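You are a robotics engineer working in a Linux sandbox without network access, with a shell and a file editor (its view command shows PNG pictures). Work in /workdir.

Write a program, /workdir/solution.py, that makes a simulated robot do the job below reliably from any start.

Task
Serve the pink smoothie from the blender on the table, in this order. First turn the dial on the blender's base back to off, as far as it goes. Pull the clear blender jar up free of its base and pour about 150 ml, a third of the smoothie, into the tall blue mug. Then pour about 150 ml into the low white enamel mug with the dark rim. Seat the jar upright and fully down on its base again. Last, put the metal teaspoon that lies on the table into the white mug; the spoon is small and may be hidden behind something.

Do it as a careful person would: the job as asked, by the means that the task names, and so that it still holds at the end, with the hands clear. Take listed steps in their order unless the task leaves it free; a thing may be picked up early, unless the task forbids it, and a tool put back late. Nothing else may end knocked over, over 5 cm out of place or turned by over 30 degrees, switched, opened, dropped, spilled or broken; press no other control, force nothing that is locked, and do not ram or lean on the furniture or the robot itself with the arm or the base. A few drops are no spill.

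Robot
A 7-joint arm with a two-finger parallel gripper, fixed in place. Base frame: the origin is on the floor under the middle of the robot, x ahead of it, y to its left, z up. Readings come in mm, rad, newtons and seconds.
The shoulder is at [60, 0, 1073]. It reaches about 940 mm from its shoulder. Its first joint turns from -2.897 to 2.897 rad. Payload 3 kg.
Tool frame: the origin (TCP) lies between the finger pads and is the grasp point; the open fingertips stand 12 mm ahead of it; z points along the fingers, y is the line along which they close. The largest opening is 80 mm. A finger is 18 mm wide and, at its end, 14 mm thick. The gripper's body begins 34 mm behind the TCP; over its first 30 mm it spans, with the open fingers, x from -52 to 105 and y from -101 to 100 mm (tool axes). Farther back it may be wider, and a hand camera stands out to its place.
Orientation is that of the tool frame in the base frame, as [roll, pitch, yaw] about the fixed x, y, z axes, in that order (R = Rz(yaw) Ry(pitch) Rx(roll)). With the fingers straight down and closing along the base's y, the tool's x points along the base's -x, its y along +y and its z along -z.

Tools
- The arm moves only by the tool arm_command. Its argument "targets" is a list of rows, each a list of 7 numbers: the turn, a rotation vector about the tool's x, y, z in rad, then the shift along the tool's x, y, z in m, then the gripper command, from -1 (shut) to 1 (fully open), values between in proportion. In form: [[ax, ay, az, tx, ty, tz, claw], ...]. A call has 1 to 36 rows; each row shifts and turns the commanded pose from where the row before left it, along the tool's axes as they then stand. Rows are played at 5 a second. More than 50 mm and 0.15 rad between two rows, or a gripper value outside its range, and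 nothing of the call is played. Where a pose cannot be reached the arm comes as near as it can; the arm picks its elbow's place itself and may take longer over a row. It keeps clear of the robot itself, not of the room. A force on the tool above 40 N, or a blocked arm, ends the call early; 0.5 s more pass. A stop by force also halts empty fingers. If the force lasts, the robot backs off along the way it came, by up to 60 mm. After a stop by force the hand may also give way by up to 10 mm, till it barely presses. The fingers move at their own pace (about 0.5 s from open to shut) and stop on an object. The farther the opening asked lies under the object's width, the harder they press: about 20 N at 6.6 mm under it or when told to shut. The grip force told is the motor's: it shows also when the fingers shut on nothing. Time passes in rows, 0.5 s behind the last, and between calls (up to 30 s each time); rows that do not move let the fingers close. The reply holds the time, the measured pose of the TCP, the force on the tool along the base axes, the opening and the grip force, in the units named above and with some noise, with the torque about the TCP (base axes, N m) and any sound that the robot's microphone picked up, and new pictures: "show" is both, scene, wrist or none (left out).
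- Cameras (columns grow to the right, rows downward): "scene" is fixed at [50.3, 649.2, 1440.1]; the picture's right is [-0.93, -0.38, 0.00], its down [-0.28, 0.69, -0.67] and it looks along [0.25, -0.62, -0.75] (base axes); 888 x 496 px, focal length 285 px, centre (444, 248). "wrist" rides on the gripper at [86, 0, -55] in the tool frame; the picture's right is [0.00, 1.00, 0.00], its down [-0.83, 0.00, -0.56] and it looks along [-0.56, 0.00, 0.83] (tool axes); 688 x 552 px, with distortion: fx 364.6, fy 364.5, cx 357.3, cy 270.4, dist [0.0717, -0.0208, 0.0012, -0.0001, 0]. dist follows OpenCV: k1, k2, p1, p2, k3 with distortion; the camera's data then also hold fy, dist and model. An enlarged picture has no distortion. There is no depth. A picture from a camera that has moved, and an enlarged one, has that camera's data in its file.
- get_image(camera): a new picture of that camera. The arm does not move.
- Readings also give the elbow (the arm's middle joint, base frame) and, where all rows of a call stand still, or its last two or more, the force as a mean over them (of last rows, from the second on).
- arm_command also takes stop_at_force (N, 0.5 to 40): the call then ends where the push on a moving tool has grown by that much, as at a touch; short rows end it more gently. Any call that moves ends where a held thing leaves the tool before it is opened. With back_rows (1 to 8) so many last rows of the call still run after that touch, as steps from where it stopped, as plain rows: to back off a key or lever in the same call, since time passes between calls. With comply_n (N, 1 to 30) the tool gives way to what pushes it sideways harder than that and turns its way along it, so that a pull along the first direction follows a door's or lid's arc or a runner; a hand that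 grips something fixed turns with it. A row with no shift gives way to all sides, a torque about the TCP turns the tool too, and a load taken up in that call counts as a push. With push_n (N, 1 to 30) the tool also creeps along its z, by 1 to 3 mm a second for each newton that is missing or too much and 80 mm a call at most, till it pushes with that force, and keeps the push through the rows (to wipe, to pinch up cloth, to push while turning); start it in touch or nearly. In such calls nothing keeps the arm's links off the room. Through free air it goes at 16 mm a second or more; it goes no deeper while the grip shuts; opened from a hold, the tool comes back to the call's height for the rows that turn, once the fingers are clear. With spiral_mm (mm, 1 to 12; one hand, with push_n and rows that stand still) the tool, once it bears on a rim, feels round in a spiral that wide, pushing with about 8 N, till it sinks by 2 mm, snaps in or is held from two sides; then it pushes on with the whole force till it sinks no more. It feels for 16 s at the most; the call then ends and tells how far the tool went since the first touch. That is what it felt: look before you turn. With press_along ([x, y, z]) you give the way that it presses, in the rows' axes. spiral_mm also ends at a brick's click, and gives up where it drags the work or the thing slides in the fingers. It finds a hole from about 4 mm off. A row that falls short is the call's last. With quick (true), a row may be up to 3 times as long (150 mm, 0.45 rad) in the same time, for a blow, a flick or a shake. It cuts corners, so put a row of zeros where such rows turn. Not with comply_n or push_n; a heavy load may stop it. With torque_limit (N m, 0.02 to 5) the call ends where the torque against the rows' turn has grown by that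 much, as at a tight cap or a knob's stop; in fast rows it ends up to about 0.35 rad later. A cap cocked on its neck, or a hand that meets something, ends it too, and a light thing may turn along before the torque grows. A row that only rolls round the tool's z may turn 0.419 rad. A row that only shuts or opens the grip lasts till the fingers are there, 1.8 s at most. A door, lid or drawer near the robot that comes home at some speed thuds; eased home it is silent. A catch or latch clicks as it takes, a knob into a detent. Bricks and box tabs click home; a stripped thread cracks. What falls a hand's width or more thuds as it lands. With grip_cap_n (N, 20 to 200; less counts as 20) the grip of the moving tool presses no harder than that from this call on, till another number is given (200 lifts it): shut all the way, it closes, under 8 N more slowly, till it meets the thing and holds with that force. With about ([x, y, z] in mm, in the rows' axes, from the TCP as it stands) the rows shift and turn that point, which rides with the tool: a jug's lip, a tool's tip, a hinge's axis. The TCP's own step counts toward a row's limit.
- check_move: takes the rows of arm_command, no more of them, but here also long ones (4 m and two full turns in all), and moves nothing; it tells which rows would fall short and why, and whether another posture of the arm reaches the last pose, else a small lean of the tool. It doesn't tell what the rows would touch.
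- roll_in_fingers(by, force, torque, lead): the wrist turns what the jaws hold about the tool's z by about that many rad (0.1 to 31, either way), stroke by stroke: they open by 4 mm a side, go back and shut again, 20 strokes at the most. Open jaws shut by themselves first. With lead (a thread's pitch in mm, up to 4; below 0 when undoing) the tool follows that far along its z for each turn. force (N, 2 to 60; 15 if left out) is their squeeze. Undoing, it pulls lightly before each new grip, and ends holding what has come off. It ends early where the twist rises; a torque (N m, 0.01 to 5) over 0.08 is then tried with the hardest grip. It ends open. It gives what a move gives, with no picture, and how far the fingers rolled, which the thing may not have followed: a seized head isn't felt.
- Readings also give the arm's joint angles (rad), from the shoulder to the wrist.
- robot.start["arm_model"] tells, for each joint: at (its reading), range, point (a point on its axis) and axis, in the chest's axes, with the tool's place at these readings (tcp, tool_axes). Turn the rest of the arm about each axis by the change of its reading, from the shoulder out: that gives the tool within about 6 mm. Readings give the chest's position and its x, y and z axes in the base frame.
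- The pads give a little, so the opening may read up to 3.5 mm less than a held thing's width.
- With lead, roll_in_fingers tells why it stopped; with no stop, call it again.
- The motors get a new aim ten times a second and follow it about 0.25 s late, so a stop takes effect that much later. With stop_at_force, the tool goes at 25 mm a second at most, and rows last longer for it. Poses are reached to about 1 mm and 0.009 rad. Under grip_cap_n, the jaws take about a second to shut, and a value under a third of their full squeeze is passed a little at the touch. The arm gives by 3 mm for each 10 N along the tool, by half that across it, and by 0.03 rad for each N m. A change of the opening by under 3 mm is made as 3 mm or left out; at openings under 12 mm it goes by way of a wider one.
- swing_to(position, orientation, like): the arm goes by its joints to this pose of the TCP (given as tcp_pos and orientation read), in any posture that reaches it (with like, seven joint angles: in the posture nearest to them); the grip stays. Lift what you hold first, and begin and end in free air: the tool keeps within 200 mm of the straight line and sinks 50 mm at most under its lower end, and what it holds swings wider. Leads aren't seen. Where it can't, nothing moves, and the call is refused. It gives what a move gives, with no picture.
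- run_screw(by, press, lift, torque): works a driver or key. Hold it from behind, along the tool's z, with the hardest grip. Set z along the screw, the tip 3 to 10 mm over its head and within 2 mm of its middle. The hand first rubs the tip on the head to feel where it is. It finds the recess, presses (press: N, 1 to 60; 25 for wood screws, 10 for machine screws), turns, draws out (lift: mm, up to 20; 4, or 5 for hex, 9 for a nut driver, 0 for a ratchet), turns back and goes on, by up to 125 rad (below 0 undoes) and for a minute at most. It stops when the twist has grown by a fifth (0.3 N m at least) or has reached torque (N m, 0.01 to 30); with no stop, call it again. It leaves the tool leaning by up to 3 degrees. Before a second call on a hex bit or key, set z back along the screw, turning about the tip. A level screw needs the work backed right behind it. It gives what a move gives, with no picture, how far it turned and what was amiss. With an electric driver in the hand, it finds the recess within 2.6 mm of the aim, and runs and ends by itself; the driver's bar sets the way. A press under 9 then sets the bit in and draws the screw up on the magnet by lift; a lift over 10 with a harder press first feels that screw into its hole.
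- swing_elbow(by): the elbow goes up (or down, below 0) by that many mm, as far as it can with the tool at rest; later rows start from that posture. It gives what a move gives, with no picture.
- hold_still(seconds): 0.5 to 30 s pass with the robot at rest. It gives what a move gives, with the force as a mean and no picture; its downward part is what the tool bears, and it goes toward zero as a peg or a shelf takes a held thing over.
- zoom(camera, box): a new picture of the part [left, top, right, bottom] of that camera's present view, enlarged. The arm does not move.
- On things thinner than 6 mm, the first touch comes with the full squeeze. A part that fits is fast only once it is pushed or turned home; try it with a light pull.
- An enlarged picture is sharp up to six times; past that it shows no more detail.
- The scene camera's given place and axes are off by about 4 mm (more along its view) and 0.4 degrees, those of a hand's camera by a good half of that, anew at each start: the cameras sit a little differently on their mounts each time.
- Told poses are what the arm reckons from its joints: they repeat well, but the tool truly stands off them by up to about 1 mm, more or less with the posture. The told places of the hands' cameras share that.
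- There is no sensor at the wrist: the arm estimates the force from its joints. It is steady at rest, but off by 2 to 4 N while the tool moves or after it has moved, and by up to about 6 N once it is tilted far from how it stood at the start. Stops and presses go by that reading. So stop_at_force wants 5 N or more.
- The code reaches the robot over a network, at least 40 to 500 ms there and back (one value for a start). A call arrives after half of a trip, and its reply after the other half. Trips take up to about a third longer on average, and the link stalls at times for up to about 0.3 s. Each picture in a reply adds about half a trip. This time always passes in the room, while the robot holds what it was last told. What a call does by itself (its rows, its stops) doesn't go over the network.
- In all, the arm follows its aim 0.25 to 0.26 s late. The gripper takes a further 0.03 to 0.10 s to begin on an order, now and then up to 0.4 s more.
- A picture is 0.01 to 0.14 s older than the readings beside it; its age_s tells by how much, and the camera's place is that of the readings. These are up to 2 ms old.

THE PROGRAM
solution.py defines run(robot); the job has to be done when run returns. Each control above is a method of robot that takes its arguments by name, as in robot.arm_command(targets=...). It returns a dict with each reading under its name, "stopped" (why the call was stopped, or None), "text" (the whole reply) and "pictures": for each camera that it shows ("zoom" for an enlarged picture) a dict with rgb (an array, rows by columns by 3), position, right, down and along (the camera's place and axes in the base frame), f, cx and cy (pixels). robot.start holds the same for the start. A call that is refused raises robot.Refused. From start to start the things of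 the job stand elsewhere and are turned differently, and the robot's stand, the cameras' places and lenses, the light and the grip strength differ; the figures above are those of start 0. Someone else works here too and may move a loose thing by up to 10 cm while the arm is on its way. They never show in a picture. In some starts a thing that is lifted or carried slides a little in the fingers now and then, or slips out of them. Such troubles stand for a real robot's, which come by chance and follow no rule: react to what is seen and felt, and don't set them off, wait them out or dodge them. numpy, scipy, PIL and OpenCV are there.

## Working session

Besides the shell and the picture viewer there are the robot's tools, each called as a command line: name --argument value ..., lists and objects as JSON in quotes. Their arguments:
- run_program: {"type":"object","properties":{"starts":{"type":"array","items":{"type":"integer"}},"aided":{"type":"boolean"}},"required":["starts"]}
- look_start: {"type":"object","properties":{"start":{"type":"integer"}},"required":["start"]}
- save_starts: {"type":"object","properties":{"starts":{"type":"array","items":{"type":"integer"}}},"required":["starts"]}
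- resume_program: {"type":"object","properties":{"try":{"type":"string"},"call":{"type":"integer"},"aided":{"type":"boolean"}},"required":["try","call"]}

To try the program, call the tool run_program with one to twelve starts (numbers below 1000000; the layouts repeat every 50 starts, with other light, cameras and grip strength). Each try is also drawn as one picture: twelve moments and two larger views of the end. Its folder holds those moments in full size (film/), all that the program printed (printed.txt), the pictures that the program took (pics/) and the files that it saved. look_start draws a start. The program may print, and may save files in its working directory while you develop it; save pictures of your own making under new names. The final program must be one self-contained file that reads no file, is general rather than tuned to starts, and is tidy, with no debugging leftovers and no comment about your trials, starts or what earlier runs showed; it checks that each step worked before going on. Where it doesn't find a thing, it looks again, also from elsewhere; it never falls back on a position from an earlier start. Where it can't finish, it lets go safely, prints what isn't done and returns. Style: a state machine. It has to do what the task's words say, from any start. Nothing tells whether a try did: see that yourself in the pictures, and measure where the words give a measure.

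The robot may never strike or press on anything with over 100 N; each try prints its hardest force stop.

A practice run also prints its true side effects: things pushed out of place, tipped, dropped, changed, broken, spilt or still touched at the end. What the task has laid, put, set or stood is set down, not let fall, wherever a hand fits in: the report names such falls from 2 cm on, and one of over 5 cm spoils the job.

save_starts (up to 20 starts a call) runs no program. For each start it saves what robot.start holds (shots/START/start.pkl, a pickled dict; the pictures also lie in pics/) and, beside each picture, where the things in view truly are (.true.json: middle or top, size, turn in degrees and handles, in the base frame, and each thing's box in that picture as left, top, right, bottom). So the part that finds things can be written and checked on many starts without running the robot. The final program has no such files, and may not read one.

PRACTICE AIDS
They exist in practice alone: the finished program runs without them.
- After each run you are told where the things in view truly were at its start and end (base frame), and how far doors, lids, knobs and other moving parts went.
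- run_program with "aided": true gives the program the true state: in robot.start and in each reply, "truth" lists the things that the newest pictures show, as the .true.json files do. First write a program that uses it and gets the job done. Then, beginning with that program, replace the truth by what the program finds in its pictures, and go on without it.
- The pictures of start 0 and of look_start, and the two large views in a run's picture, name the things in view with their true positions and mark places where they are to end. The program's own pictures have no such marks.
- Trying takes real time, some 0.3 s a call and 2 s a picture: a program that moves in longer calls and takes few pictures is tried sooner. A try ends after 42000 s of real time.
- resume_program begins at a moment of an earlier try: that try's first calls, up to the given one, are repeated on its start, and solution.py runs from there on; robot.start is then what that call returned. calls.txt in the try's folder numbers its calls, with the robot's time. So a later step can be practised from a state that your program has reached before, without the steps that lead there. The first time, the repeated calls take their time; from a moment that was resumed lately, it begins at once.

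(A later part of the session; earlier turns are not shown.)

```bash
cd /workdir; cat src/p35_jar.py src/p50_paths.py
```

```text
# ---------------------------------------------------------------- the jar
# Its frame: the origin under the middle of its foot, z up along its axis, x away from its handle.

SEAT = 135.0  # of the jar's foot over the table
JAR_HEIGHT = 223.0
BAR, BAR_RADIUS = -103.7, 7.5  # the handle's upright bar
LIP = np.array([73.0, 0.0, JAR_HEIGHT])


def wall(height):
    return np.interp(height, (0, 55, 105, 165, 195, 223), (49.5, 60, 63, 66, 67, 74))


def bore(height):
    return wall(height) - 3


def jar_axes(way, tilt):
    return turn(UP, way) @ turn(Y, tilt)


def jar_marks():
    """Points on the strokes of the jar's scale."""
    strokes = [((-72, z), (-63, z)) for z in (68, 105.5, 143, 180.5)]
    strokes += [((-52.3, 174.5), (-52.3, 186.5)), ((-53.3, 186), (-58.3, 178)), ((-58, 177.5), (-50, 177.5))]
    way, z = np.vstack([np.linspace(a, b, 6) for a, b in strokes]).T
    return heading(way) * (wall(z)[:, None] + 0.6) + UP * z[:, None]


def jar_outline(eye):
    """Points on the jar's outline as seen from places in its frame, and the outline's direction at each."""
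    count = len(eye)
    ring = circle(48)
    rim = np.broadcast_to([ring * 72.7 + UP * JAR_HEIGHT, np.cross(UP, ring)], (count, 2, 48, 3))
    parts = [(rim[:, 0], rim[:, 1])]
    z = np.linspace(70, 195, 14)
    slope = (wall(z + 8) - wall(z - 8)) / 16
    graze = np.degrees(np.arccos(np.clip((wall(z) + slope * (eye[:, 2:] - z)) / apart(eye, UP)[:, None], -1, 1)))
    across = unit(np.cross(UP, eye - X * BAR))[:, None]
    for side in (1, -1):
        out = heading(bearing(eye)[:, None] + side * graze)
        parts.append((out * wall(z)[:, None] + UP * z[:, None], out * slope[:, None] + UP))
        bar = X * BAR + UP * np.linspace(90, 178, 12)[:, None] + across * side * BAR_RADIUS
        parts.append((bar, np.broadcast_to(UP, bar.shape)))
    bend = np.array([-96.3, 0, 191.9])
    above = unit(np.cross(eye - bend, across[:, 0]))[:, None]
    cos, sin, _ = heading(np.linspace(25, 155, 10)).T[..., None]
    parts.append((bend + (across * cos + above * sin) * BAR_RADIUS, above * cos - across * sin))
    return (np.concatenate(part, 1) for part in zip(*parts))


class JarSight:
    """Tells how well poses of the clear jar agree with the edges and dark strokes in a picture."""

    def __init__(self, picture, near):
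        self.picture = picture
        self.grain = grain = max(0.7, 0.35 * picture.scale(near))
        colour = np.log(picture.blurred(grain) + 25)
        dx, dy = (cv2.Sobel(colour, -1, *order) * grain / 8 for order in ((1, 0), (0, 1)))
        xx, yy, xy = (cv2.GaussianBlur(m.sum(-1), (0, 0), grain) for m in (dx * dx, dy * dy, dx * dy))
        norm = (xx + yy + cv2.GaussianBlur(xx + yy, (0, 0), 3 * grain)) / 2 + 1e-4
        light = colour.mean(-1)
        disc = cv2.getStructuringElement(cv2.MORPH_ELLIPSE, (int(4 * grain) * 2 + 1,) * 2)
        dark = ramp(cv2.morphologyEx(light, cv2.MORPH_BLACKHAT, disc), 0.03, 0.3)
        self.field = np.dstack([(yy - xx) / norm, -2 * xy / norm, dark - cv2.blur(dark, (25, 25))]).astype(np.float32)

    def softened(self, blur):
        return cv2.GaussianBlur(self.field, (0, 0), blur * self.grain) if blur else self.field

    def agreement(self, feet, axes, field):
        picture = self.picture
        points, along = (p @ axes.transpose(0, 2, 1) for p in
                         jar_outline(np.einsum('ni,nij->nj', picture.eye - feet, axes)))
        points, marks = feet[:, None] + points, feet[:, None] + jar_marks() @ axes.transpose(0, 2, 1)
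        pixels = picture.pixels(points)
        dx, dy = np.moveaxis(unit(picture.pixels(points + along) - pixels + 1e-9), -1, 0)
        values = read(field, pixels)
        edges = (values[..., 0] * (dx * dx - dy * dy) + values[..., 1] * 2 * dx * dy) * picture.shows(points)
        strokes = picture.sample(marks, field)[..., 2] * picture.shows(marks)
        return (edges.sum(1) + 1.5 * strokes.sum(1)) / 100

    def search(self, poses_of, guess, spread, rng):
        """The values near a guess whose pose agrees best, and how well it does."""
        def rate(values, field):
            return self.agreement(*poses_of(values), field) - 0.004 * (((values - guess) / spread) ** 2).sum(1)

        values = guess + rng.normal(size=(4000, len(guess))) * spread * rng.uniform(0.1, 1.3, (4000, 1))
        for blur, scatter in ((4, 0.2), (2.5, 0.12), (1.5, 0.07), (0, 0.03), (0, 0.01)):
            best = values[np.argsort(-rate(values, self.softened(blur)))[:40]]
            mixes = best[rng.integers(40, size=(3, 800))]
            values = np.vstack([best, mixes[0] + 0.3 * (mixes[1] - mixes[2]) * (rng.random((800, 1)) < 0.6)
                                + rng.normal(size=mixes[0].shape) * spread * scatter])
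        scores = rate(values, self.field)
        return values[scores.argmax()], scores.max()


def propped_lean(height, depth):
    """The lean at which the handle's lower corner rests on the hand's body, for a pinch at this height and depth."""
    return 53.5 - 1.25 * (height - 125.3) + 0.011 * (height - 125.3) ** 2 + 0.85 * (depth + 0.7)


def jar_in_hand(values):
    """The jar's poses in the tool's frame.

    The values: the pinch's height on the jar, the bar's way out of the pads' middle, the tool's lean past the propped
    one, the jar's twist about the bar, its pry between the pads and its shift across them.
    """
    height, depth, lean, twist, pry, shift = np.moveaxis(np.asarray(values, float), -1, 0)
    lean = lean + propped_lean(height, depth)
    bar_axes = turn(UP, pry) @ turn(Y, -lean) @ frame(X, UP)
    axes = bar_axes @ turn(UP, twist)
    pinch = UP * 3 + bar_axes[..., 0] * depth[..., None] + Y * shift[..., None]
    return pinch - axes[..., 0] * BAR - axes[..., 2] * height[..., None], axes


# ---------------------------------------------------------------- paths for the work

def backed(pose, by):
    """A pose drawn back along the fingers."""
    return pose[0] - pose[1][:, 2] * by, pose[1]


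def moved(pose, by):
    return pose[0] + by, pose[1]


def dial_push(dial, angle, slope, gap=0.0):
    """The pose of the shut fingers against the tail of the dial's ridge, when the dial stands at an angle."""
    at, (_, up, out) = dial[0], dial[1].T
    above = turn(out, 22) @ up
    sink = np.radians(slope)
    facing = frame(-out * np.cos(sink) - above * np.sin(sink), out)
    touch = at - turn(out, -angle) @ up * 12 + turn(out, 90 - angle) @ up * (5 + gap)
    corner = touch + 7 * (above / np.tan(sink) - out)
    return corner - np.cross(above, out) * 14 + facing @ [9, 0, -10], facing


def dial_path(dial, angle, slope):
    """Poses far from the dial, near it, and then along the arc till past its stop."""
    near = dial_push(dial, angle, slope, 8)
    far = moved(near, dial[1][:, 2] * 45 + UP * 110)
    return [far, moved(near, dial[1][:, 2] * 25 + UP * 20), near] + [
        dial_push(dial, a, slope) for a in np.linspace(angle, -12, 5)]


def mug_path(mug, goal, way, side):
    """Poses that pinch a mug's rim on one side, set the mug down at a goal and leave it."""
    pinch = mug.top + heading(way) * (mug.radius - 2) - UP * 5, frame(-UP, heading(way + 90 * side))
    there = moved(pinch, goal - mug.at)
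    return [moved(pinch, UP * 70), pinch, moved(pinch, UP * 12), moved(there, UP * 12), there, moved(there, UP * 70)]


PINCH = np.array([BAR, 0, 125.0])  # where the jar is held, in its frame
LIFT_TILT = 21.5  # tipped this far, the jar props its handle's lower corner on the hand
CARRY_HEIGHT = 200.0  # of the jar's lowest point over the table
JAR_SKIN = np.vstack([np.c_[circle(8) * 38 + UP * 12, [14] * 8], [(0, 0, 58, 60), (0, 0, 105, 64), (0, 0, 150, 67)],
                      np.c_[circle(10) * 56 + UP * 190, [13] * 10], np.c_[circle(16) * 68 + UP * 217, [7] * 16]])


def rocked(seat, way, tilt):
    """The jar's pose when it is tipped forward on the edge of its foot, which keeps inside the collar."""
    axes = jar_axes(way, tilt)
    inward = np.maximum(0.25 * tilt, 25 * np.tan(np.radians(tilt + 11)) - 8.5)
    return seat + heading(way) * (48 - np.asarray(inward)[..., None]) - axes[..., 0] * 48, axes


def pinching(jar, pinch, way, lean):
    """The tool's pose with its pads at a place on the jar, its fingers along a way and raised by a lean."""
    facing = turn(UP, way) @ turn(Y, -lean) @ frame(X, UP)
    return backed((jar[0] + jar[1] @ pinch, facing), 3)


def rocking_path(seat, way, pinch, tilt, leans):
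    """The tool's poses from the seated jar to the tipped one, while the lean goes from one value to another."""
    return [pinching(rocked(seat, way, t), pinch, way, lean)
            for t, lean in zip(np.linspace(0, tilt, 5), np.linspace(*leans, 5))]


def lift_path(seat, way, lean):
    """Poses beside the jar, before its handle, on it, while the jar tips, and with the jar lifted."""
    rocking = rocking_path(seat, way, PINCH, LIFT_TILT, (lean, propped_lean(PINCH[2], 0) - LIFT_TILT))
    back = -heading(way)
    beside = rocking[0][0] + back * 100 + UP * 60, frame(-back, UP)
    return [beside, moved(rocking[0], back * 45), *rocking, moved(rocking[-1], back * 3 + UP * (CARRY_HEIGHT - SEAT))]


def lip_rise(tilt):
    """The height of the tipped jar's lip over its lowest point."""
    return (turn(Y, tilt) @ (LIP - X * wall(0)))[2]


def carried(stance):
    """The jar's pose for a stance: its lip's x and y, its lowest point's height over the table, its way and tilt."""
    x, y, low, way, tilt = stance
    axes = jar_axes(way, tilt)
    return np.array([x, y, TABLE + low + lip_rise(tilt)]) - axes @ LIP, axes


def stance_of(jar):
    foot, axes = jar
    lip, tilt = foot + axes @ LIP, np.degrees(np.arccos(axes[2, 2]))
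    return np.array([*lip[:2], lip[2] - TABLE - lip_rise(tilt), bearing(axes[:, 0]), tilt])


def stances_through(stances, count):
    """So many stances on each leg from one stance to the next; the wrist, far behind the lip, goes straight."""
    def shifted(stance, by):
        return stance + np.r_[heading(stance[3]) * by, 0, 0]

    wrists = [shifted(stance, -400) for stance in stances]
    return [shifted(s, 400) for a, b in zip(wrists, wrists[1:]) for s in np.linspace(a, b, count + 1)[1:]]


def holding(jar, hold):
    """The tool's pose for a pose of the jar, with the jar held so in the tool's frame."""
    facing = jar[1] @ hold[1].T
    return jar[0] - facing @ hold[0], facing


def squared(hold):
    """The same hold, with the round jar's x across the line of the pinch, so that the pinch stays level."""
    return hold[0], frame(hold[1][:, 2], np.cross(hold[1][:, 2], Y))


def over_mug(mug, way, tilt, onset, short=12.0, aside=0.0):
    """The stance for pouring; before the flow sets in, the jar's foot stays as high as it is then."""
    lip = mug.at - heading(way) * short + heading(way + 90) * aside
    return np.array([*lip[:2], mug.height + 22 - lip_rise(max(tilt, onset)), way, tilt])


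def pour_stances(mug, way, onset, last):
    """Stances high over a mug, for a look at it, ready to pour, at the onset of the flow and at its end."""
    look = over_mug(mug, way, onset - 11, onset, 25, 50) + [0, 0, 15, 0, 0]
    return [np.r_[mug.at[:2], CARRY_HEIGHT, way, 50], look,
            *(over_mug(mug, way, tilt, onset) for tilt in (onset - 5, onset, last))]


def smoothie_volume(tilt, level):
    """The ml in the tipped jar under a surface that lies so high over the middle of its foot."""
    z, x = np.meshgrid(np.arange(18.5, JAR_HEIGHT), np.arange(-74.5, 75))
    depth = level - z * np.cos(np.radians(tilt)) + x * np.sin(np.radians(tilt))
    return (2 * np.sqrt(np.maximum(bore(z) ** 2 - x ** 2, 0)) * ramp(depth, -0.5, 0.5)).sum() / 1000


def kept_at(tilt):
    """The ml that stay in the jar at a tilt; the thick smoothie stands a little over the lip."""
    return smoothie_volume(tilt, (turn(Y, tilt) @ (LIP - X * 3))[2] + 4.4)


def tilt_that_keeps(volume):
    return brentq(lambda tilt: kept_at(tilt) - np.clip(volume, 30, 800), 40, 100, xtol=0.01)


def spoon_pinch(place, lean, side):
    """The pose that pinches the spoon's handle, in the frame of the lying spoon.

    The hand leans toward the handle's end; its camera is over the bowl (side 1) or away from it (side -1).
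    """
    facing = turn(Y, -lean) @ frame(-UP, X * side)
    return backed((X * place + UP * 9 * np.sin(np.radians(lean)), facing), 12)


def spoon_pick_path(at, way, place, lean, side, skew):
    """Poses down to the spoon's handle; fingers that come at a skew turn the spoon as they shut."""
    tcp, facing = spoon_pinch(0, lean, side)
    pose = at + heading(way) * place + turn(UP, way + skew) @ tcp, turn(UP, way + skew) @ facing
    return [moved(pose, UP * 160), moved(pose, UP * 90), moved(pose, UP * 30), pose]


def spoon_drop_path(mug, way, place, lean, side):
    """Poses with the spoon's bowl high over a mug, near its floor, just over it, and with the hand drawn back."""
    slope = np.interp(place, (-50, -20), (62, 74))
    axes = turn(UP, way) @ turn(Y, slope)
    middle = mug.at + heading(way) * (slope - 90) / -2 + UP * 3 - axes[:, 0] * 70
    tcp, facing = spoon_pinch(place, lean, side)
    pose = middle + axes @ tcp, axes @ facing
    return [moved(pose, UP * (mug.height + 35)), moved(pose, UP * 25), pose, moved(backed(pose, 30), UP * 70)]
```

```bash
cd /workdir; cat src/p40_find.py
```

```text
# ---------------------------------------------------------------- finding things

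@dataclass
class Mug:
    name: str
    height: float
    radius: float
    handle_width: float
    at: np.ndarray = None
    handle: float = None

    @property
    def top(self):
        return self.at + UP * self.height


def peaks(places, scores, least, spacing=50, count=3):
    """The best places that lie apart from each other, with their scores."""
    found, scores = [], scores.copy()
    while len(found) < count and len(scores) and scores.max() > least:
        k = scores.argmax()
        found.append((places[k], scores[k]))
        scores[apart(places, places[k]) < spacing] = -np.inf
    return found


def pinkness(rgb):
    red, green, blue = np.moveaxis(rgb, -1, 0)
    depth = (red - green) / (red + 10)
    hue = (blue - green) / np.maximum(red - green, 5)
    return ramp(depth, 0.06, 0.22) * ramp(depth, 0.65, 0.55) * ramp(hue, -0.3, -0.1) * ramp(red, 40, 70)


def spot_smoothie(picture):
    """Rough places of the blender, by the pink in its jar."""
    places = grid(UP * (TABLE + 185), 1000, 6)
    pink = picture.sample(places, pinkness(picture.blurred(1))) * picture.shows(places, past_fingers=False)
    score = 1.4 * cv2.blur(pink, (13, 13)) - 1.4 * cv2.blur(pink, (45, 45))
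    score[apart(places, UP) < 250] = 0
    return [(at - UP * 185, s) for at, s in peaks(places.reshape(-1, 3), score.ravel(), 0.4, 120)]


def fit_smoothie(pictures, near, reach=30):
    """The axis of the upright jar and the level in it, from the smoothie's outline; also the fit's quality."""
    maps = [pinkness(p.blurred(0.7 * p.scale(near + UP * 190))) for p in pictures]

    def score(guess, gap=0.8):
        level = guess[..., 2:]
        axis = guess * [1, 1, 0] + UP * (TABLE + SEAT)
        total = 0
        for picture, pink in zip(pictures, maps):
            away = bearing(near - picture.eye)
            ways = heading(away + np.r_[np.linspace(-75, 75, 15), [-100, 100] * 3])
            height = np.concatenate([level.repeat(15, -1), level * np.repeat([0.9, 0.8, 0.7], 2)], -1)[..., None]
            inner, outer = (picture.sample(axis[..., None, :] + UP * height + ways * (bore(height) + s), pink)
                            for s in (-gap, gap))
            total = total + np.sqrt(np.maximum(inner - outer, 0)).mean(-1)
        return total / len(pictures)

    guesses = np.array([grid(near * [1, 1, 0] + UP * level, reach, 2.5) for level in np.arange(20, 100, 2.5)])
    guesses = guesses.reshape(-1, 3)
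    best, quality = refine(score, guesses[score(guesses, 2.5).argmax()], [1.5] * 3)
    return np.r_[best[:2], TABLE], best[2], quality


def rim_score(picture, mug, near, gap):
    """A function that tells how much places look like the middle of this mug's rim."""
    colour = np.log(picture.blurred(0.4 * gap * picture.scale(near)) + 12)
    light, blue = colour.mean(-1), colour[..., 2] - colour[..., 0]
    layers = np.dstack([light, blue - np.median(blue[light > np.percentile(light, 60)])])
    ways = circle(40)

    def step(contrast):
        return np.maximum(contrast, 0) / (np.abs(contrast) + 0.08)

    def score(centres):
        def ring(radius):
            return np.moveaxis(picture.sample(centres[..., None, :] + ways * radius, layers), -1, 0)

        if mug.name == 'white':
            inner, rim, outer = ring(41.2 - gap), ring(42.5), ring(43.8 + gap)
            votes = step(inner[0] - rim[0]) * (0.6 + 0.4 * step(outer[0] - rim[0]))
            return (votes * (0.5 + 0.5 * ramp(rim[1] - inner[1], 0, 0.08))).mean(-1)
        wall, inner, rim, outer = ring(30), ring(35.6 - gap), ring(35.6 + gap), ring(39 + gap)
        votes = 0.7 * step(rim[0] - inner[0]) + 0.3 * step(np.abs(rim - outer).sum(0))
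        return votes.mean(-1) * ramp(np.median(wall[1], -1), 0.02, 0.12) * ramp(rim[1].mean(-1), -0.02, 0.04)

    return score


def spot_mug(picture, mug, near, reach, least=0.3):
    """Places where the mug may stand, the likeliest first, with the quality of each."""
    near = near + UP * mug.height
    gap = max(0.8, 1.2 / picture.scale(near))
    places = grid(near, reach, 2.5).reshape(-1, 3)
    places = places[picture.shows(places)]
    rough, fine = rim_score(picture, mug, near, gap + 1), rim_score(picture, mug, near, gap)
    scores = np.concatenate([rough(part) for part in np.array_split(places, len(places) // 8000 + 1)])
    found = [refine(lambda xy: fine(np.r_[xy, near[2]]), at[:2], [1, 1]) for at, _ in peaks(places, scores, 0.15)]
    return sorted([(np.r_[xy, TABLE], s) for xy, s in found if s > least], key=lambda f: -f[1])


def find_handle(picture, mug):
    """The way that a mug's handle points, from a view from above; None if that is unclear."""
    ways = np.arange(0, 360, 1.0)
    colour = picture.blurred(0.5 * picture.scale(mug.top))
    colour = colour / np.percentile(colour, 70, axis=(0, 1))

    def bar(radii):
        spokes, across = mug.top - UP * 15 + heading(ways)[:, None] * radii[:, None], heading(ways + 90)[:, None]
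        score = 1
        for side in (1, -1):
            inner, outer, farther = (picture.sample(spokes + across * side * (mug.handle_width / 2 + s), colour)
                                     for s in (-1.2, 1.2, 3.6))
            edge = np.abs(inner - outer).sum(-1) - 2 * np.abs(outer - farther).sum(-1)
            score = score * (np.sqrt(ramp(edge, 0.02, 0.5)) * ramp(picture.sample(spokes, colour).mean(-1), 0.3, 0.45)).mean(1)
        return score

    score = np.maximum(bar(np.linspace(49, 65, 9)) - bar(np.linspace(78, 90, 7)), 0)
    best = bearing((heading(ways) * (score[:, None] >= 0.8 * score.max())).sum(0))
    return best if score.max() > 0.05 + 1.5 * score[np.abs(wrap(ways - best)) > 20].max() else None


def clutter(pictures, places, near):
    """How little places look like the bare table that lies round another place: 0 if bare, 1 if not or unseen."""
    total, views = np.full((2, *places.shape[:-1]), 0.01)
    for picture in pictures:
        light = np.log(picture.blurred(1.2).mean(-1) + 12)
        edges = cv2.dilate(np.hypot(*np.gradient(light)).astype(np.float32), None)
        around = near + circle(48) * np.array([70, 100, 130])[:, None, None]
        around = around[picture.shows(around)]
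        if len(around) > 40:
            off = np.abs(picture.sample(places, light) - np.percentile(picture.sample(around, light), 65))
            odd = np.maximum(ramp(off, 0.45, 0.8), ramp(picture.sample(places, edges), 0.025, 0.06))
            total, views = total + odd * picture.shows(places), views + picture.shows(places)
    return total / views


def dial_pose(blender, way, out=0.0):
    """The middle of the ridge on the dial; x is to the right as seen from the front, and z out of its face."""
    axes = turn(UP, way) @ frame(turn(Y, -5.2) @ X, Y)
    return blender + heading(way) * (102 + np.asarray(out)[..., None]) + UP * 62.1, axes


def spot_knob(pictures, blender):
    """Ways that the dark dial may face, the likeliest first."""
    ways = np.arange(0, 360, 2.0)
    at, axes = dial_pose(blender, ways)
    best = np.zeros(len(ways))
    for picture in pictures:
        light = np.log(picture.blurred(picture.scale(blender)).mean(-1) + 20)
        knob, left, right = (
            picture.sample(at[:, None] + np.array(list(product(xs, [6], (-4, -9, -14)))) @ axes.transpose(0, 2, 1), light)
            for xs in ((-11, 0, 11), (-27, -33), (27, 33)))
        score = np.minimum(left.mean(1), right.mean(1)) - knob.mean(1)
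        seen = picture.shows(at) & (np.abs(wrap(ways - bearing(picture.eye - blender))) < 70)
        best = np.maximum(best, score * seen)
    return [bearing(way) for way, _ in peaks(heading(ways), best, 0.15, 0.4)]


def fit_dial(picture, blender, way):
    """The way that the dial faces, how far it stands out, its turn from off, by its red mark; also the fit's quality."""
    red, green, blue = np.moveaxis(picture.blurred(0.4 * picture.scale(dial_pose(blender, way)[0])), -1, 0)
    redness = ramp((red - np.maximum(green, blue)) / (red + 40), 0.05, 0.45).astype(np.float32)
    stroke = np.linspace(Y * 6, Y * 16, 6)
    around = np.vstack([stroke + X * 2.5, stroke - X * 2.5, [Y * 3, Y * 19] * 3])

    def score(guess, image=redness):
        at, axes = dial_pose(blender, guess[..., 0], guess[..., 1])
        axes = np.swapaxes(axes @ turn(UP, -guess[..., 2]), -1, -2)
        on, off = (picture.sample(at[..., None, :] + points @ axes, image).mean(-1) for points in (stroke, around))
        return on - off - 0.001 * guess[..., 1] ** 2

    guesses = np.array(list(product(way + np.arange(-14, 14, 0.5), range(-4, 5, 2), range(-10, 91, 5))))
    best, quality = refine(score, guesses[score(guesses).argmax()], [0.4, 1, 3])
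    return *best, quality


def spot_jar_handle(pictures, blender):
    """Ways that the standing jar may face (away from its handle), the likeliest first."""
    ways = np.arange(0, 360, 1.0)
    feet = np.tile(blender + UP * SEAT, (len(ways), 1))
    sights = [JarSight(picture, blender + UP * 280) for picture in pictures]
    score = sum(sight.agreement(feet, turn(UP, ways), sight.softened(1.0)) for sight in sights)
    return [(bearing(way), s) for way, s in peaks(heading(ways), score - np.median(score), 0.0, 0.4)]


SPOON_BOWL = 46.5  # from the spoon's middle to that of its bowl


def spoon_outline(grow=0.0):
    """Points round the spoon's handle and round its bowl; x runs from the middle toward the bowl."""
    x = np.linspace(-65, 18, 12)
    side = np.column_stack([x, np.interp(x, (-65, -45, 18), (4.5, 4.3, 2.0)) + grow, 0 * x])
    handle = np.vstack([side, side * [1, -1, 1], [(-69.5 - grow, 0, 0)] * 2])
    return handle, X * SPOON_BOWL + heading(np.linspace(-150, 150, 21)) * [23 + grow, 14.3 + grow, 0]


def spot_spoon(picture, near, reach, least=0.2):
    """Places where the spoon may lie, each with the way its bowl points and a quality."""
    places = grid(near + UP * 8, reach, 1.5)
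    view = picture.sample(places, picture.blurred(0.5 * picture.scale(near)))
    table = cv2.medianBlur(view.astype(np.uint8), 35).astype(np.float32)
    odd = np.log(view + 12) - np.log(table + 12)
    odd = ramp(np.abs(odd).max(-1) + 1.5 * np.abs(odd[..., 0] - odd[..., 2]), 0.08, 0.3).astype(np.float32)
    odd = np.where(picture.shows(places) & (table.mean(-1) > 60), odd, np.float32(0.5))

    def share(points, way):
        kernel = np.zeros((113, 113), np.float32)
        column, row = np.round((points @ turn(UP, way).T)[:, :2] / 1.5).astype(int).T + 56
        np.add.at(kernel, (row, column), 1 / len(points))
        return cv2.filter2D(odd, -1, kernel, borderType=cv2.BORDER_REPLICATE)

    ways = np.arange(0, 360, 4.0)
    (handle, bowl), (by_handle, by_bowl) = spoon_outline(-2), spoon_outline(7)
    bowl = np.vstack([bowl, spoon_outline(-7)[1]])
    scores = np.array([np.maximum(share(handle, w) - share(by_handle, w), 0)
                       * np.maximum(share(bowl, w) - share(by_bowl, w), 0) for w in ways]) ** 0.5
    guesses = np.dstack([places[..., :2], ways[scores.argmax(0)]]).reshape(-1, 3)
    return [(np.r_[g[:2], TABLE], g[2], s) for g, s in peaks(guesses, scores.max(0).ravel(), least, 70)]


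def fit_spoon(picture, at, way):
    """The spoon's place and way, by its outline in a close view; also the fit's quality."""
    colour = np.log(picture.blurred(0.4 * picture.scale(at)) + 12)
    rings = [np.vstack(spoon_outline(grow)) + UP * 8 for grow in (-1.0, 1.0, 3.0)]

    def score(guess):
        inner, outer, farther = (picture.sample(np.r_[guess[:2], TABLE] + ring @ turn(UP, guess[2]).T, colour)
                                 for ring in rings)
        return ramp(np.abs(inner - outer).max(-1) - np.abs(outer - farther).max(-1), -0.1, 0.25).mean()

    best, quality = max((refine(score, [*(at + heading(way) * s)[:2], way], [1.5, 1.5, 1.5]) for s in (-3, 0, 3)),
                        key=lambda fit: fit[1])
    return np.r_[best[:2], TABLE], best[2], quality
```

```bash
cd /workdir; cat dev/fake.py dev/p1.py dev/p2.py dev/s1.py dev/timed.py dev/m1.py dev/data.py dev/rec.py dev/sheet.py
```

```text
from rec import *
from data import *
import time
globals().update(lib())
np.set_printoptions(suppress=True,precision=1,linewidth=200)
class Fake:
    class Refused(Exception): pass
    def __init__(s,d): s.start=d
def world(s):
    d,th=load(s); L=true_places(th)
    if L['blue'] is None or L['white'] is None or L['spoon'] is None: return None
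    room=Room(); a=Arm(Fake(d),room); B=L['B']; yaw=L['yaw']
    room.put('blender',*[(B+heading(yaw+45+k)*50,48,0,62) for k in (0,90,180,270)],(B,83,0,85),(B,72,0,108),(B,65,0,156),(B+heading(yaw-90)*86,20,40,82)); room.put('jar',(B,66,135,300),(B,75,300,358),(B+heading(yaw+150)*90,25,180,340)); room.clear_ground('blender',B,95)
    room.clear_ground('dial',B+heading(yaw-90)*150,110); room.clear_ground('handle',B+heading(yaw+150)*400,300)
    blue=Mug('blue',125,39,10,L['blue'],th['tall mug']['yaw']); white=Mug('white',80,43,12.6,L['white'],th['enamel mug']['yaw'])
    for m in (blue,white): put(room,m)
    return a,room,B,yaw,blue,white,L['spoon']
def put(room,m):
    room.put(m.name,(m.at,m.radius+1,0,m.height),(m.at+heading(m.handle)*58,20,0,m.height-10)); room.clear_ground(m.name,m.at,90)
from fake import *
def pour_margins(a,room,mug,hold,start,postures,ways,onset,last):
    st=[[start]+pour_stances(mug,start[3]+w,onset,last) for w in ways]
    jars=[[carried(x) for x in stances_through(k[:2],5)+stances_through(k[1:],2)] for k in st]
    jm=np.array([(room.gaps(np.array([f+JAR_SKIN[:,:3]@ax.T for f,ax in js]),('jar',mug.name,'flat things'))-JAR_SKIN[:,3]).min() for js in jars])
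    paths=[[holding(j,hold) for j in js] for js in jars]
    which=np.tile(np.arange(len(ways)),len(postures)); m,_=a.rehearse(np.repeat(postures,len(ways),0),paths,which,('jar',))
    return np.minimum(m.reshape(len(postures),-1),jm)
for s in starts():
    a,room,B,yaw,blue,white,sp=world(s); R=turn(UP,8-yaw); rm=lambda p:(R@(p-B))[:2].round().astype(int)
    best=lambda wh,m,n:np.array([m[wh==k].max() for k in range(n)]).round().astype(int)
    leans=(16,24,32); paths=[lift_path(B+UP*SEAT,yaw-30,l) for l in leans]; f,wh,m,last=a.options(paths,('jar',),40); o=f'{s:2d} lift {best(wh,m,3)}'
    hold=jar_in_hand([125,0,0,0,0,0]); at,fa=paths[0][-1]; st=stance_of((at+fa@hold[0],fa@hold[1])); k=np.argsort(-m)[:30]; k=k[m[k]>8]; t=time.time()
    keep=room.things.pop('jar'); ways=np.arange(-70,101,5.)
    mb=pour_margins(a,room,blue,hold,st,last[k],ways,70,75); mw=pour_margins(a,room,white,hold,st,last[k],ways,74,80); room.things['jar']=keep
    tot=np.minimum(m[k],np.minimum(mb.max(1),mw.max(1))); i=tot.argmax()
    o+=f' tot {tot[i]:.0f} lean {leans[wh[k[i]]]} blue {ways[mb[i]>15].astype(int)[[0,-1]] if mb[i].max()>15 else ""} {mb[i].max():.0f} white {ways[mw[i]>15].astype(int)[[0,-1]] if mw[i].max()>15 else ""} {mw[i].max():.0f} {time.time()-t:.1f}s'
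    print(o,'| free',mb.max().round(),mw.max().round(),flush=True)
from fake import *
import sys
for s in map(int,sys.argv[1:]):
    a,room,B,yaw,blue,white,sp=world(s); R=turn(UP,8-yaw); rm=lambda p:(R@(p-B))[:2].round().astype(int)
    paths=[lift_path(B+UP*SEAT,yaw-30,l) for l in (24,)]; f,wh,m,last=a.options(paths,('jar',),60)
    hold=jar_in_hand([125,0,0,0,0,0]); at,fa=paths[0][-1]; st=stance_of((at+fa@hold[0],fa@hold[1])); k=np.argsort(-m)[0]
    print(s,'B',B,'robot',rm(np.zeros(3)),'mast',rm(np.array([-165,165,0])),'blue',rm(blue.at),'white',rm(white.at),'q',last[k].round(2).tolist(),m[k]); room.things.pop('jar')
    for mug,on,la in ((blue,70,75),(white,74,80)):
      for w in range(-75,106,15):
        ks=[st]+pour_stances(mug,st[3]+w,on,la); js=[carried(x) for x in stances_through(ks[:2],5)+stances_through(ks[1:],2)]
        q=last[k][None]; worst={}
        def note(n,v,i):
            if v<worst.get(n,(1e9,))[0]: worst[n]=(v,i)
        for i,j in enumerate(js):
            q,ok=a.kin.solve(q,*holding(j,hold),10); b=a.kin.spheres(q)[0]; r=a.kin.radii
            if not ok[0]: note('reach',-99,i); break
            P=j[0]+JAR_SKIN[:,:3]@j[1].T
            note('jarthings',(room.to_things(P,(mug.name,))-JAR_SKIN[:,3]).min(),i); note('jarbank',(room.gaps(P,tuple(room.things)+('flat things',))-JAR_SKIN[:,3]).min(),i)
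            note('things',(room.to_things(b)-r).min(),i); note('bank',(room.gaps(b,tuple(room.things))-r).min(),i)
            note('mast',(to_cylinders(b,Room.MAST[:2])-r).min()-10,i); note('col',(to_cylinders(b[6:],Room.MAST[2:])-r[6:]).min()-10,i)
            sl=np.minimum(q-a.kin.low,a.kin.high-q)[0]; note('j%d'%(sl.argmin()+1),sl.min()*130,i); note('elbow',(q[0,3]-.55)*130,i)
        print('  ',mug.name,w,' '.join(f'{n}:{v:.0f}@{i}' for n,(v,i) in worst.items() if v<25))
import os,sys,pickle,time
def run(robot):
    sys.stdout=open('log.txt','w',buffering=1)
    room=Room(); a=Arm(robot,room); T={}; rec=[]
    call=a.call; last={}
    def spy(tool,**k):
        t=time.time()
        try: r=call(tool,**k)
        except robot.Refused as e: print('REFUSED',tool,e); raise
        for x in r.get('truth') or []: T[x['name']]=x
        if r.get('pictures'): last['p']=list(r['pictures'].values())[0]
        if tool=='swing_to': print('  swing',r['clock'],'qerr',np.abs(a.joints-k['like']).max().round(3),r['stopped'])
        return r
    a.call=spy
    for x in robot.start['truth']: T[x['name']]=x
    def keep(tag):
        rec.append((tag,last['p'],dict(T))); pickle.dump(rec,open('rec.pkl','wb'))
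    def shot(tag,target=None,reach=0):
        w=a.picture(); keep(tag)
        if target is not None: a.close_up(w,target,reach); keep(tag+'z')
    j=T['blender jar']; B=np.r_[j['centre'][:2],760]+heading(j['yaw'])*14.2; yaw=j['yaw']
    room.put('blender',(B,98,0,105),(B,63,0,156)); room.put('jar',(B,75,135,358),(B+heading(yaw+150)*90,25,180,340)); room.clear_ground('blender',B,95)
    home=bearing(-B)
    for d in (0,-65,65):
        c=B+heading(home+d)*220; t=time.process_time()
        ok=a.aim(c,[c+UP*570+heading(home)*s for s in (1,60,120)],[0,.5,1]); print('over',d,ok,time.process_time()-t)
        shot('over%d'%d,B+UP*120,150)
    m=lambda t,r:np.r_[t['centre'][:2],760]-heading(t['yaw'])*(t['size'][0]/2-r)
    b=m(T['tall mug'],39); w=m(T['enamel mug'],43); s=np.r_[T['coffee spoon']['centre'][:2],760.]
    for n,p,r,h in (('blue',b,75,125),('white',w,75,80),('spoon',s,70,15)): room.put(n,(p,r,0,h)); room.clear_ground(n,p,90)
    room.put('blue',(b,42,0,125))
    n=heading(yaw-90); dial=B+n*103+UP*62; room.clear_ground('dial',B+n*150,110)
    eyes=[(dial+(heading(yaw-90+d)*np.cos(np.radians(e))+UP*np.sin(np.radians(e)))*340,abs(d)/20+abs(e-45)/15) for d in range(-70,71,10) for e in (40,50,60,70)]
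    eyes=sorted([e for e in eyes if room.in_sight(e[0],dial-UP*10)],key=lambda e:e[1])[:10]
    print('dial',a.aim(dial,*zip(*eyes)) if eyes else None); shot('dial',dial,60); a.close_up(a.picture(),B+UP*120,130); keep('dialB')
    room.put('blue',(b,75,0,125))
    for nme,p,hh,reach in (('blue',b+UP*125,280,95),('spoon',s,330,95),('white',w+UP*80,280,95)):
        eyes=[p+UP*hh+heading(home)]+[p+UP*hh+v*90 for v in circle(6)]
        print(nme,a.aim(p,eyes,[0]+[2]*6)); shot(nme,p,reach)
    h=heading(yaw+150); G=B+h*103.7+UP*260
    print('side',a.go_to_any([(G+h*100+UP*60,frame(-h,UP))],need=15)); shot('side',B+UP*230,130)
    a.picture('scene'); keep('scene')
import time,os
from scipy.optimize import least_squares
def start_no(): return int(os.getcwd().split('start')[-1])
class Timed:
    def __init__(s,robot,limit):
        s._r=robot; s.start=robot.start; s.Refused=robot.Refused; s._c=robot.start['clock']; s._limit=limit
        s._t0=time.time(); s._log=open('timing.txt','w'); s._n=0
    def __getattr__(s,name):
        def call(**k):
            t=time.time()
            if t-s._t0>s._limit: raise TimeoutError('real time guard')
            r=getattr(s._r,name)(**k); s._n+=1; c=r.get('clock',s._c)
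            print(s._n,name,k.get('show',''),'at %.0f real %.1f sim %.1f clock %.1f'%(t-s._t0,time.time()-t,c-s._c,c),file=s._log,flush=True); s._c=c
            return r
        return call
def true_jar(j,o0,J0):
    """pose (origin, axes with x away from the handle) of the jar from its truth record"""
    B=rot(UP,np.radians(30))
    def res(x):
        J=Rot.from_rotvec(x[3:]).as_matrix()@J0; o=o0+x[:3]; M=J@B
        c=o+M@[-14.2,0,111.5]; half=np.abs(M[2])@[88.5,74,111.5]
        yaw=np.degrees(np.arctan2(M[1,0],M[0,0]))
        return np.r_[c-j['centre'],o+J@[-103.7,0,127]-j['handles'][0],np.degrees(np.arccos(np.clip(J[2,2],-1,1)))-j['tilt'],
                     ((yaw-j['yaw']+180)%360-180)*np.hypot(M[0,0],M[1,0]),c[2]-half-j['foot_top_z'][0],c[2]+half-j['foot_top_z'][1],x[3:]*.5]
    r=least_squares(res,np.zeros(6),x_scale=[1,1,1,.01,.01,.01])
    return o0+r.x[:3],Rot.from_rotvec(r.x[3:]).as_matrix()@J0,np.abs(r.fun).max()
def in_hand(o,J,p,R):
    """rel, yaw about the bar, pry (deg), height of the pinch on the bar, bar's offset from the pad centre"""
    u=J[:,2]@R; rel=np.degrees(np.arctan2(u[2],u[0])); pry=np.degrees(np.arcsin(u[1]))
    z=R[:,2]@J; psi=np.degrees(np.arctan2(z[1],z[0])); c=(p+R[:,2]*3-o)@J
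    d=(o+J@[-103.7,0,c[2]]-p-R[:,2]*3)@R
    return np.round([rel,psi,pry,c[2],d[2]*u[0]-d[0]*u[2]],1)
from rec import *; from vis import *
from scipy.ndimage import map_coordinates,gaussian_filter
from scipy.optimize import minimize
A=np.linspace(0,2*np.pi,120,endpoint=False); C=np.c_[np.cos(A),np.sin(A),0*A]
def samp(im,u): return np.stack([map_coordinates(im[...,k],[u[...,1]-.5,u[...,0]-.5],order=1,mode='nearest') for k in range(3)],-1)
def edge(c,x,y,z,r,vis=None):
    P=np.array([x,y,z]); a=samp(c['s'],project(c,P+C*(r-.4))); b=samp(c['s'],project(c,P+C*(r+.4)))
    e=np.linalg.norm(a-b,axis=-1)
    if vis is not None:
        Q=P+C*r; E=c['position']; t=(vis[2]-Q[:,2])/(E[2]-Q[:,2]); X=Q+(E-Q)*t[:,None]; m=np.linalg.norm(X[:,:2]-vis[:2],axis=1)<vis[3]; 
        return np.sqrt(e[m]).mean() if m.sum()>10 else 0
    return np.sqrt(e).mean()
for s,tag in [(0,'empty'),(50,'empty'),(50,'full'),(150,'full'),(300,'full'),(350,'full'),(0,'full')]:
  D={t:p for t,p,_ in recs(s)}
  for n,ax,top,r0 in (('white',(321,636),840,42),('blue',(344,291),885,36)):
    cs=[D[tag+n+k] for k in '01']
    for c in cs: c['s']=gaussian_filter(c['rgb'].astype(float),(1,1,0))
    best=None
    for dx in (-4,0,4):
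      for dy in (-4,0,4):
        for dr in (-2,0,2):
          r=minimize(lambda v:-sum(edge(c,*v) for c in cs),[ax[0]+dx,ax[1]+dy,top,r0+dr],method='Nelder-Mead',options=dict(initial_simplex=np.array([ax[0]+dx,ax[1]+dy,top,r0+dr])+np.vstack([np.zeros(4),np.eye(4)*1.5]),xatol=.05,fatol=.01))
          if best is None or r.fun<best.fun: best=r
    x,y,z,r=best.x
    # liquid / bottom
    zs=np.arange(760,top-15,.5); rs=np.arange(20,42,.25)
    g=np.array([[edge(cs[0],x,y,zz,rr,(x,y,top,r0-2))*edge(cs[1],x,y,zz,rr,(x,y,top,r0-2)) for rr in rs] for zz in zs])
    i,j=np.unravel_index(g.argmax(),g.shape)
    print(s,tag,n,'rim',best.x.round(1),'inner',zs[i],rs[j],g.max().round(1))
    for k,c in enumerate(cs):
        im=c['rgb'][:,:,::-1].copy()
        for P in (np.array([x,y,z])+C*r,np.array([x,y,zs[i]])+C*rs[j]):
            for u in project(c,P)[::2]: cv2.circle(im,(int(u[0]),int(u[1])),2,(0,255,0),-1)
        cv2.imwrite(f'../tmp/m_{s}{tag}{n}{k}.png',im)
import pickle,json,numpy as np,glob,os
def load(s):
    d=pickle.load(open(f'/workdir/shots/{s}/start.pkl','rb'))
    th={}
    for c in ['scene','wrist']:
        for t in json.load(open(f'/workdir/shots/{s}/pics/000_{c}.true.json'))['things']:
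            th.setdefault(t['name'],dict(t,seen=''))['seen']+=c[0]
    return d,th
def starts(): return sorted(map(int,os.listdir('/workdir/shots')))
from lib0 import hdir,UP
def true_places(th):
    j=th['blender jar']; B=np.r_[j['centre'][:2],760]+hdir(j['yaw'])*14.2
    m=lambda t,r:np.r_[t['centre'][:2],760]-hdir(t['yaw'])*(t['size'][0]/2-r)
    return dict(B=B,yaw=j['yaw'],blue=m(th['tall mug'],39) if 'tall mug' in th else None,white=m(th['enamel mug'],43) if 'enamel mug' in th else None,spoon=th.get('coffee spoon'))
import pickle,cv2,numpy as np,glob
from sheet import sheet
def recs(s,run='016'): return pickle.load(open(f'/workdir/keep/{run}_{s}.pkl','rb'))
def nums(run): return sorted(int(f.split('_')[-1][:-4]) for f in glob.glob(f'/workdir/keep/{run}_*.pkl'))
def lab(p,t):
    im=p['rgb'][:,:,::-1].copy(); cv2.putText(im,t,(5,30),0,1,(0,255,255),2); return im
def lib():
    g={}; exec(''.join(open(f).read() for f in sorted(glob.glob('/workdir/src/p*.py'))),g); return g
import sys,cv2,numpy as np
def sheet(files,out,cols=3,scale=0.66):
    ims=[cv2.imread(f) if isinstance(f,str) else f for f in files]
    ims=[cv2.resize(i,None,fx=scale,fy=scale,interpolation=cv2.INTER_AREA) for i in ims]
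    h=max(i.shape[0] for i in ims); w=max(i.shape[1] for i in ims)
    rows=(len(ims)+cols-1)//cols
    S=np.zeros((rows*h,cols*w,3),np.uint8)
    for k,i in enumerate(ims):
        if isinstance(files[k],str): cv2.putText(i,files[k][-30:],(3,14),0,0.45,(0,255,255),1)
        S[k//cols*h:k//cols*h+i.shape[0],k%cols*w:k%cols*w+i.shape[1]]=i
    cv2.imwrite(out,S)
if __name__=='__main__':
    sheet(sys.argv[4:],sys.argv[1],int(sys.argv[2]),float(sys.argv[3]))
```

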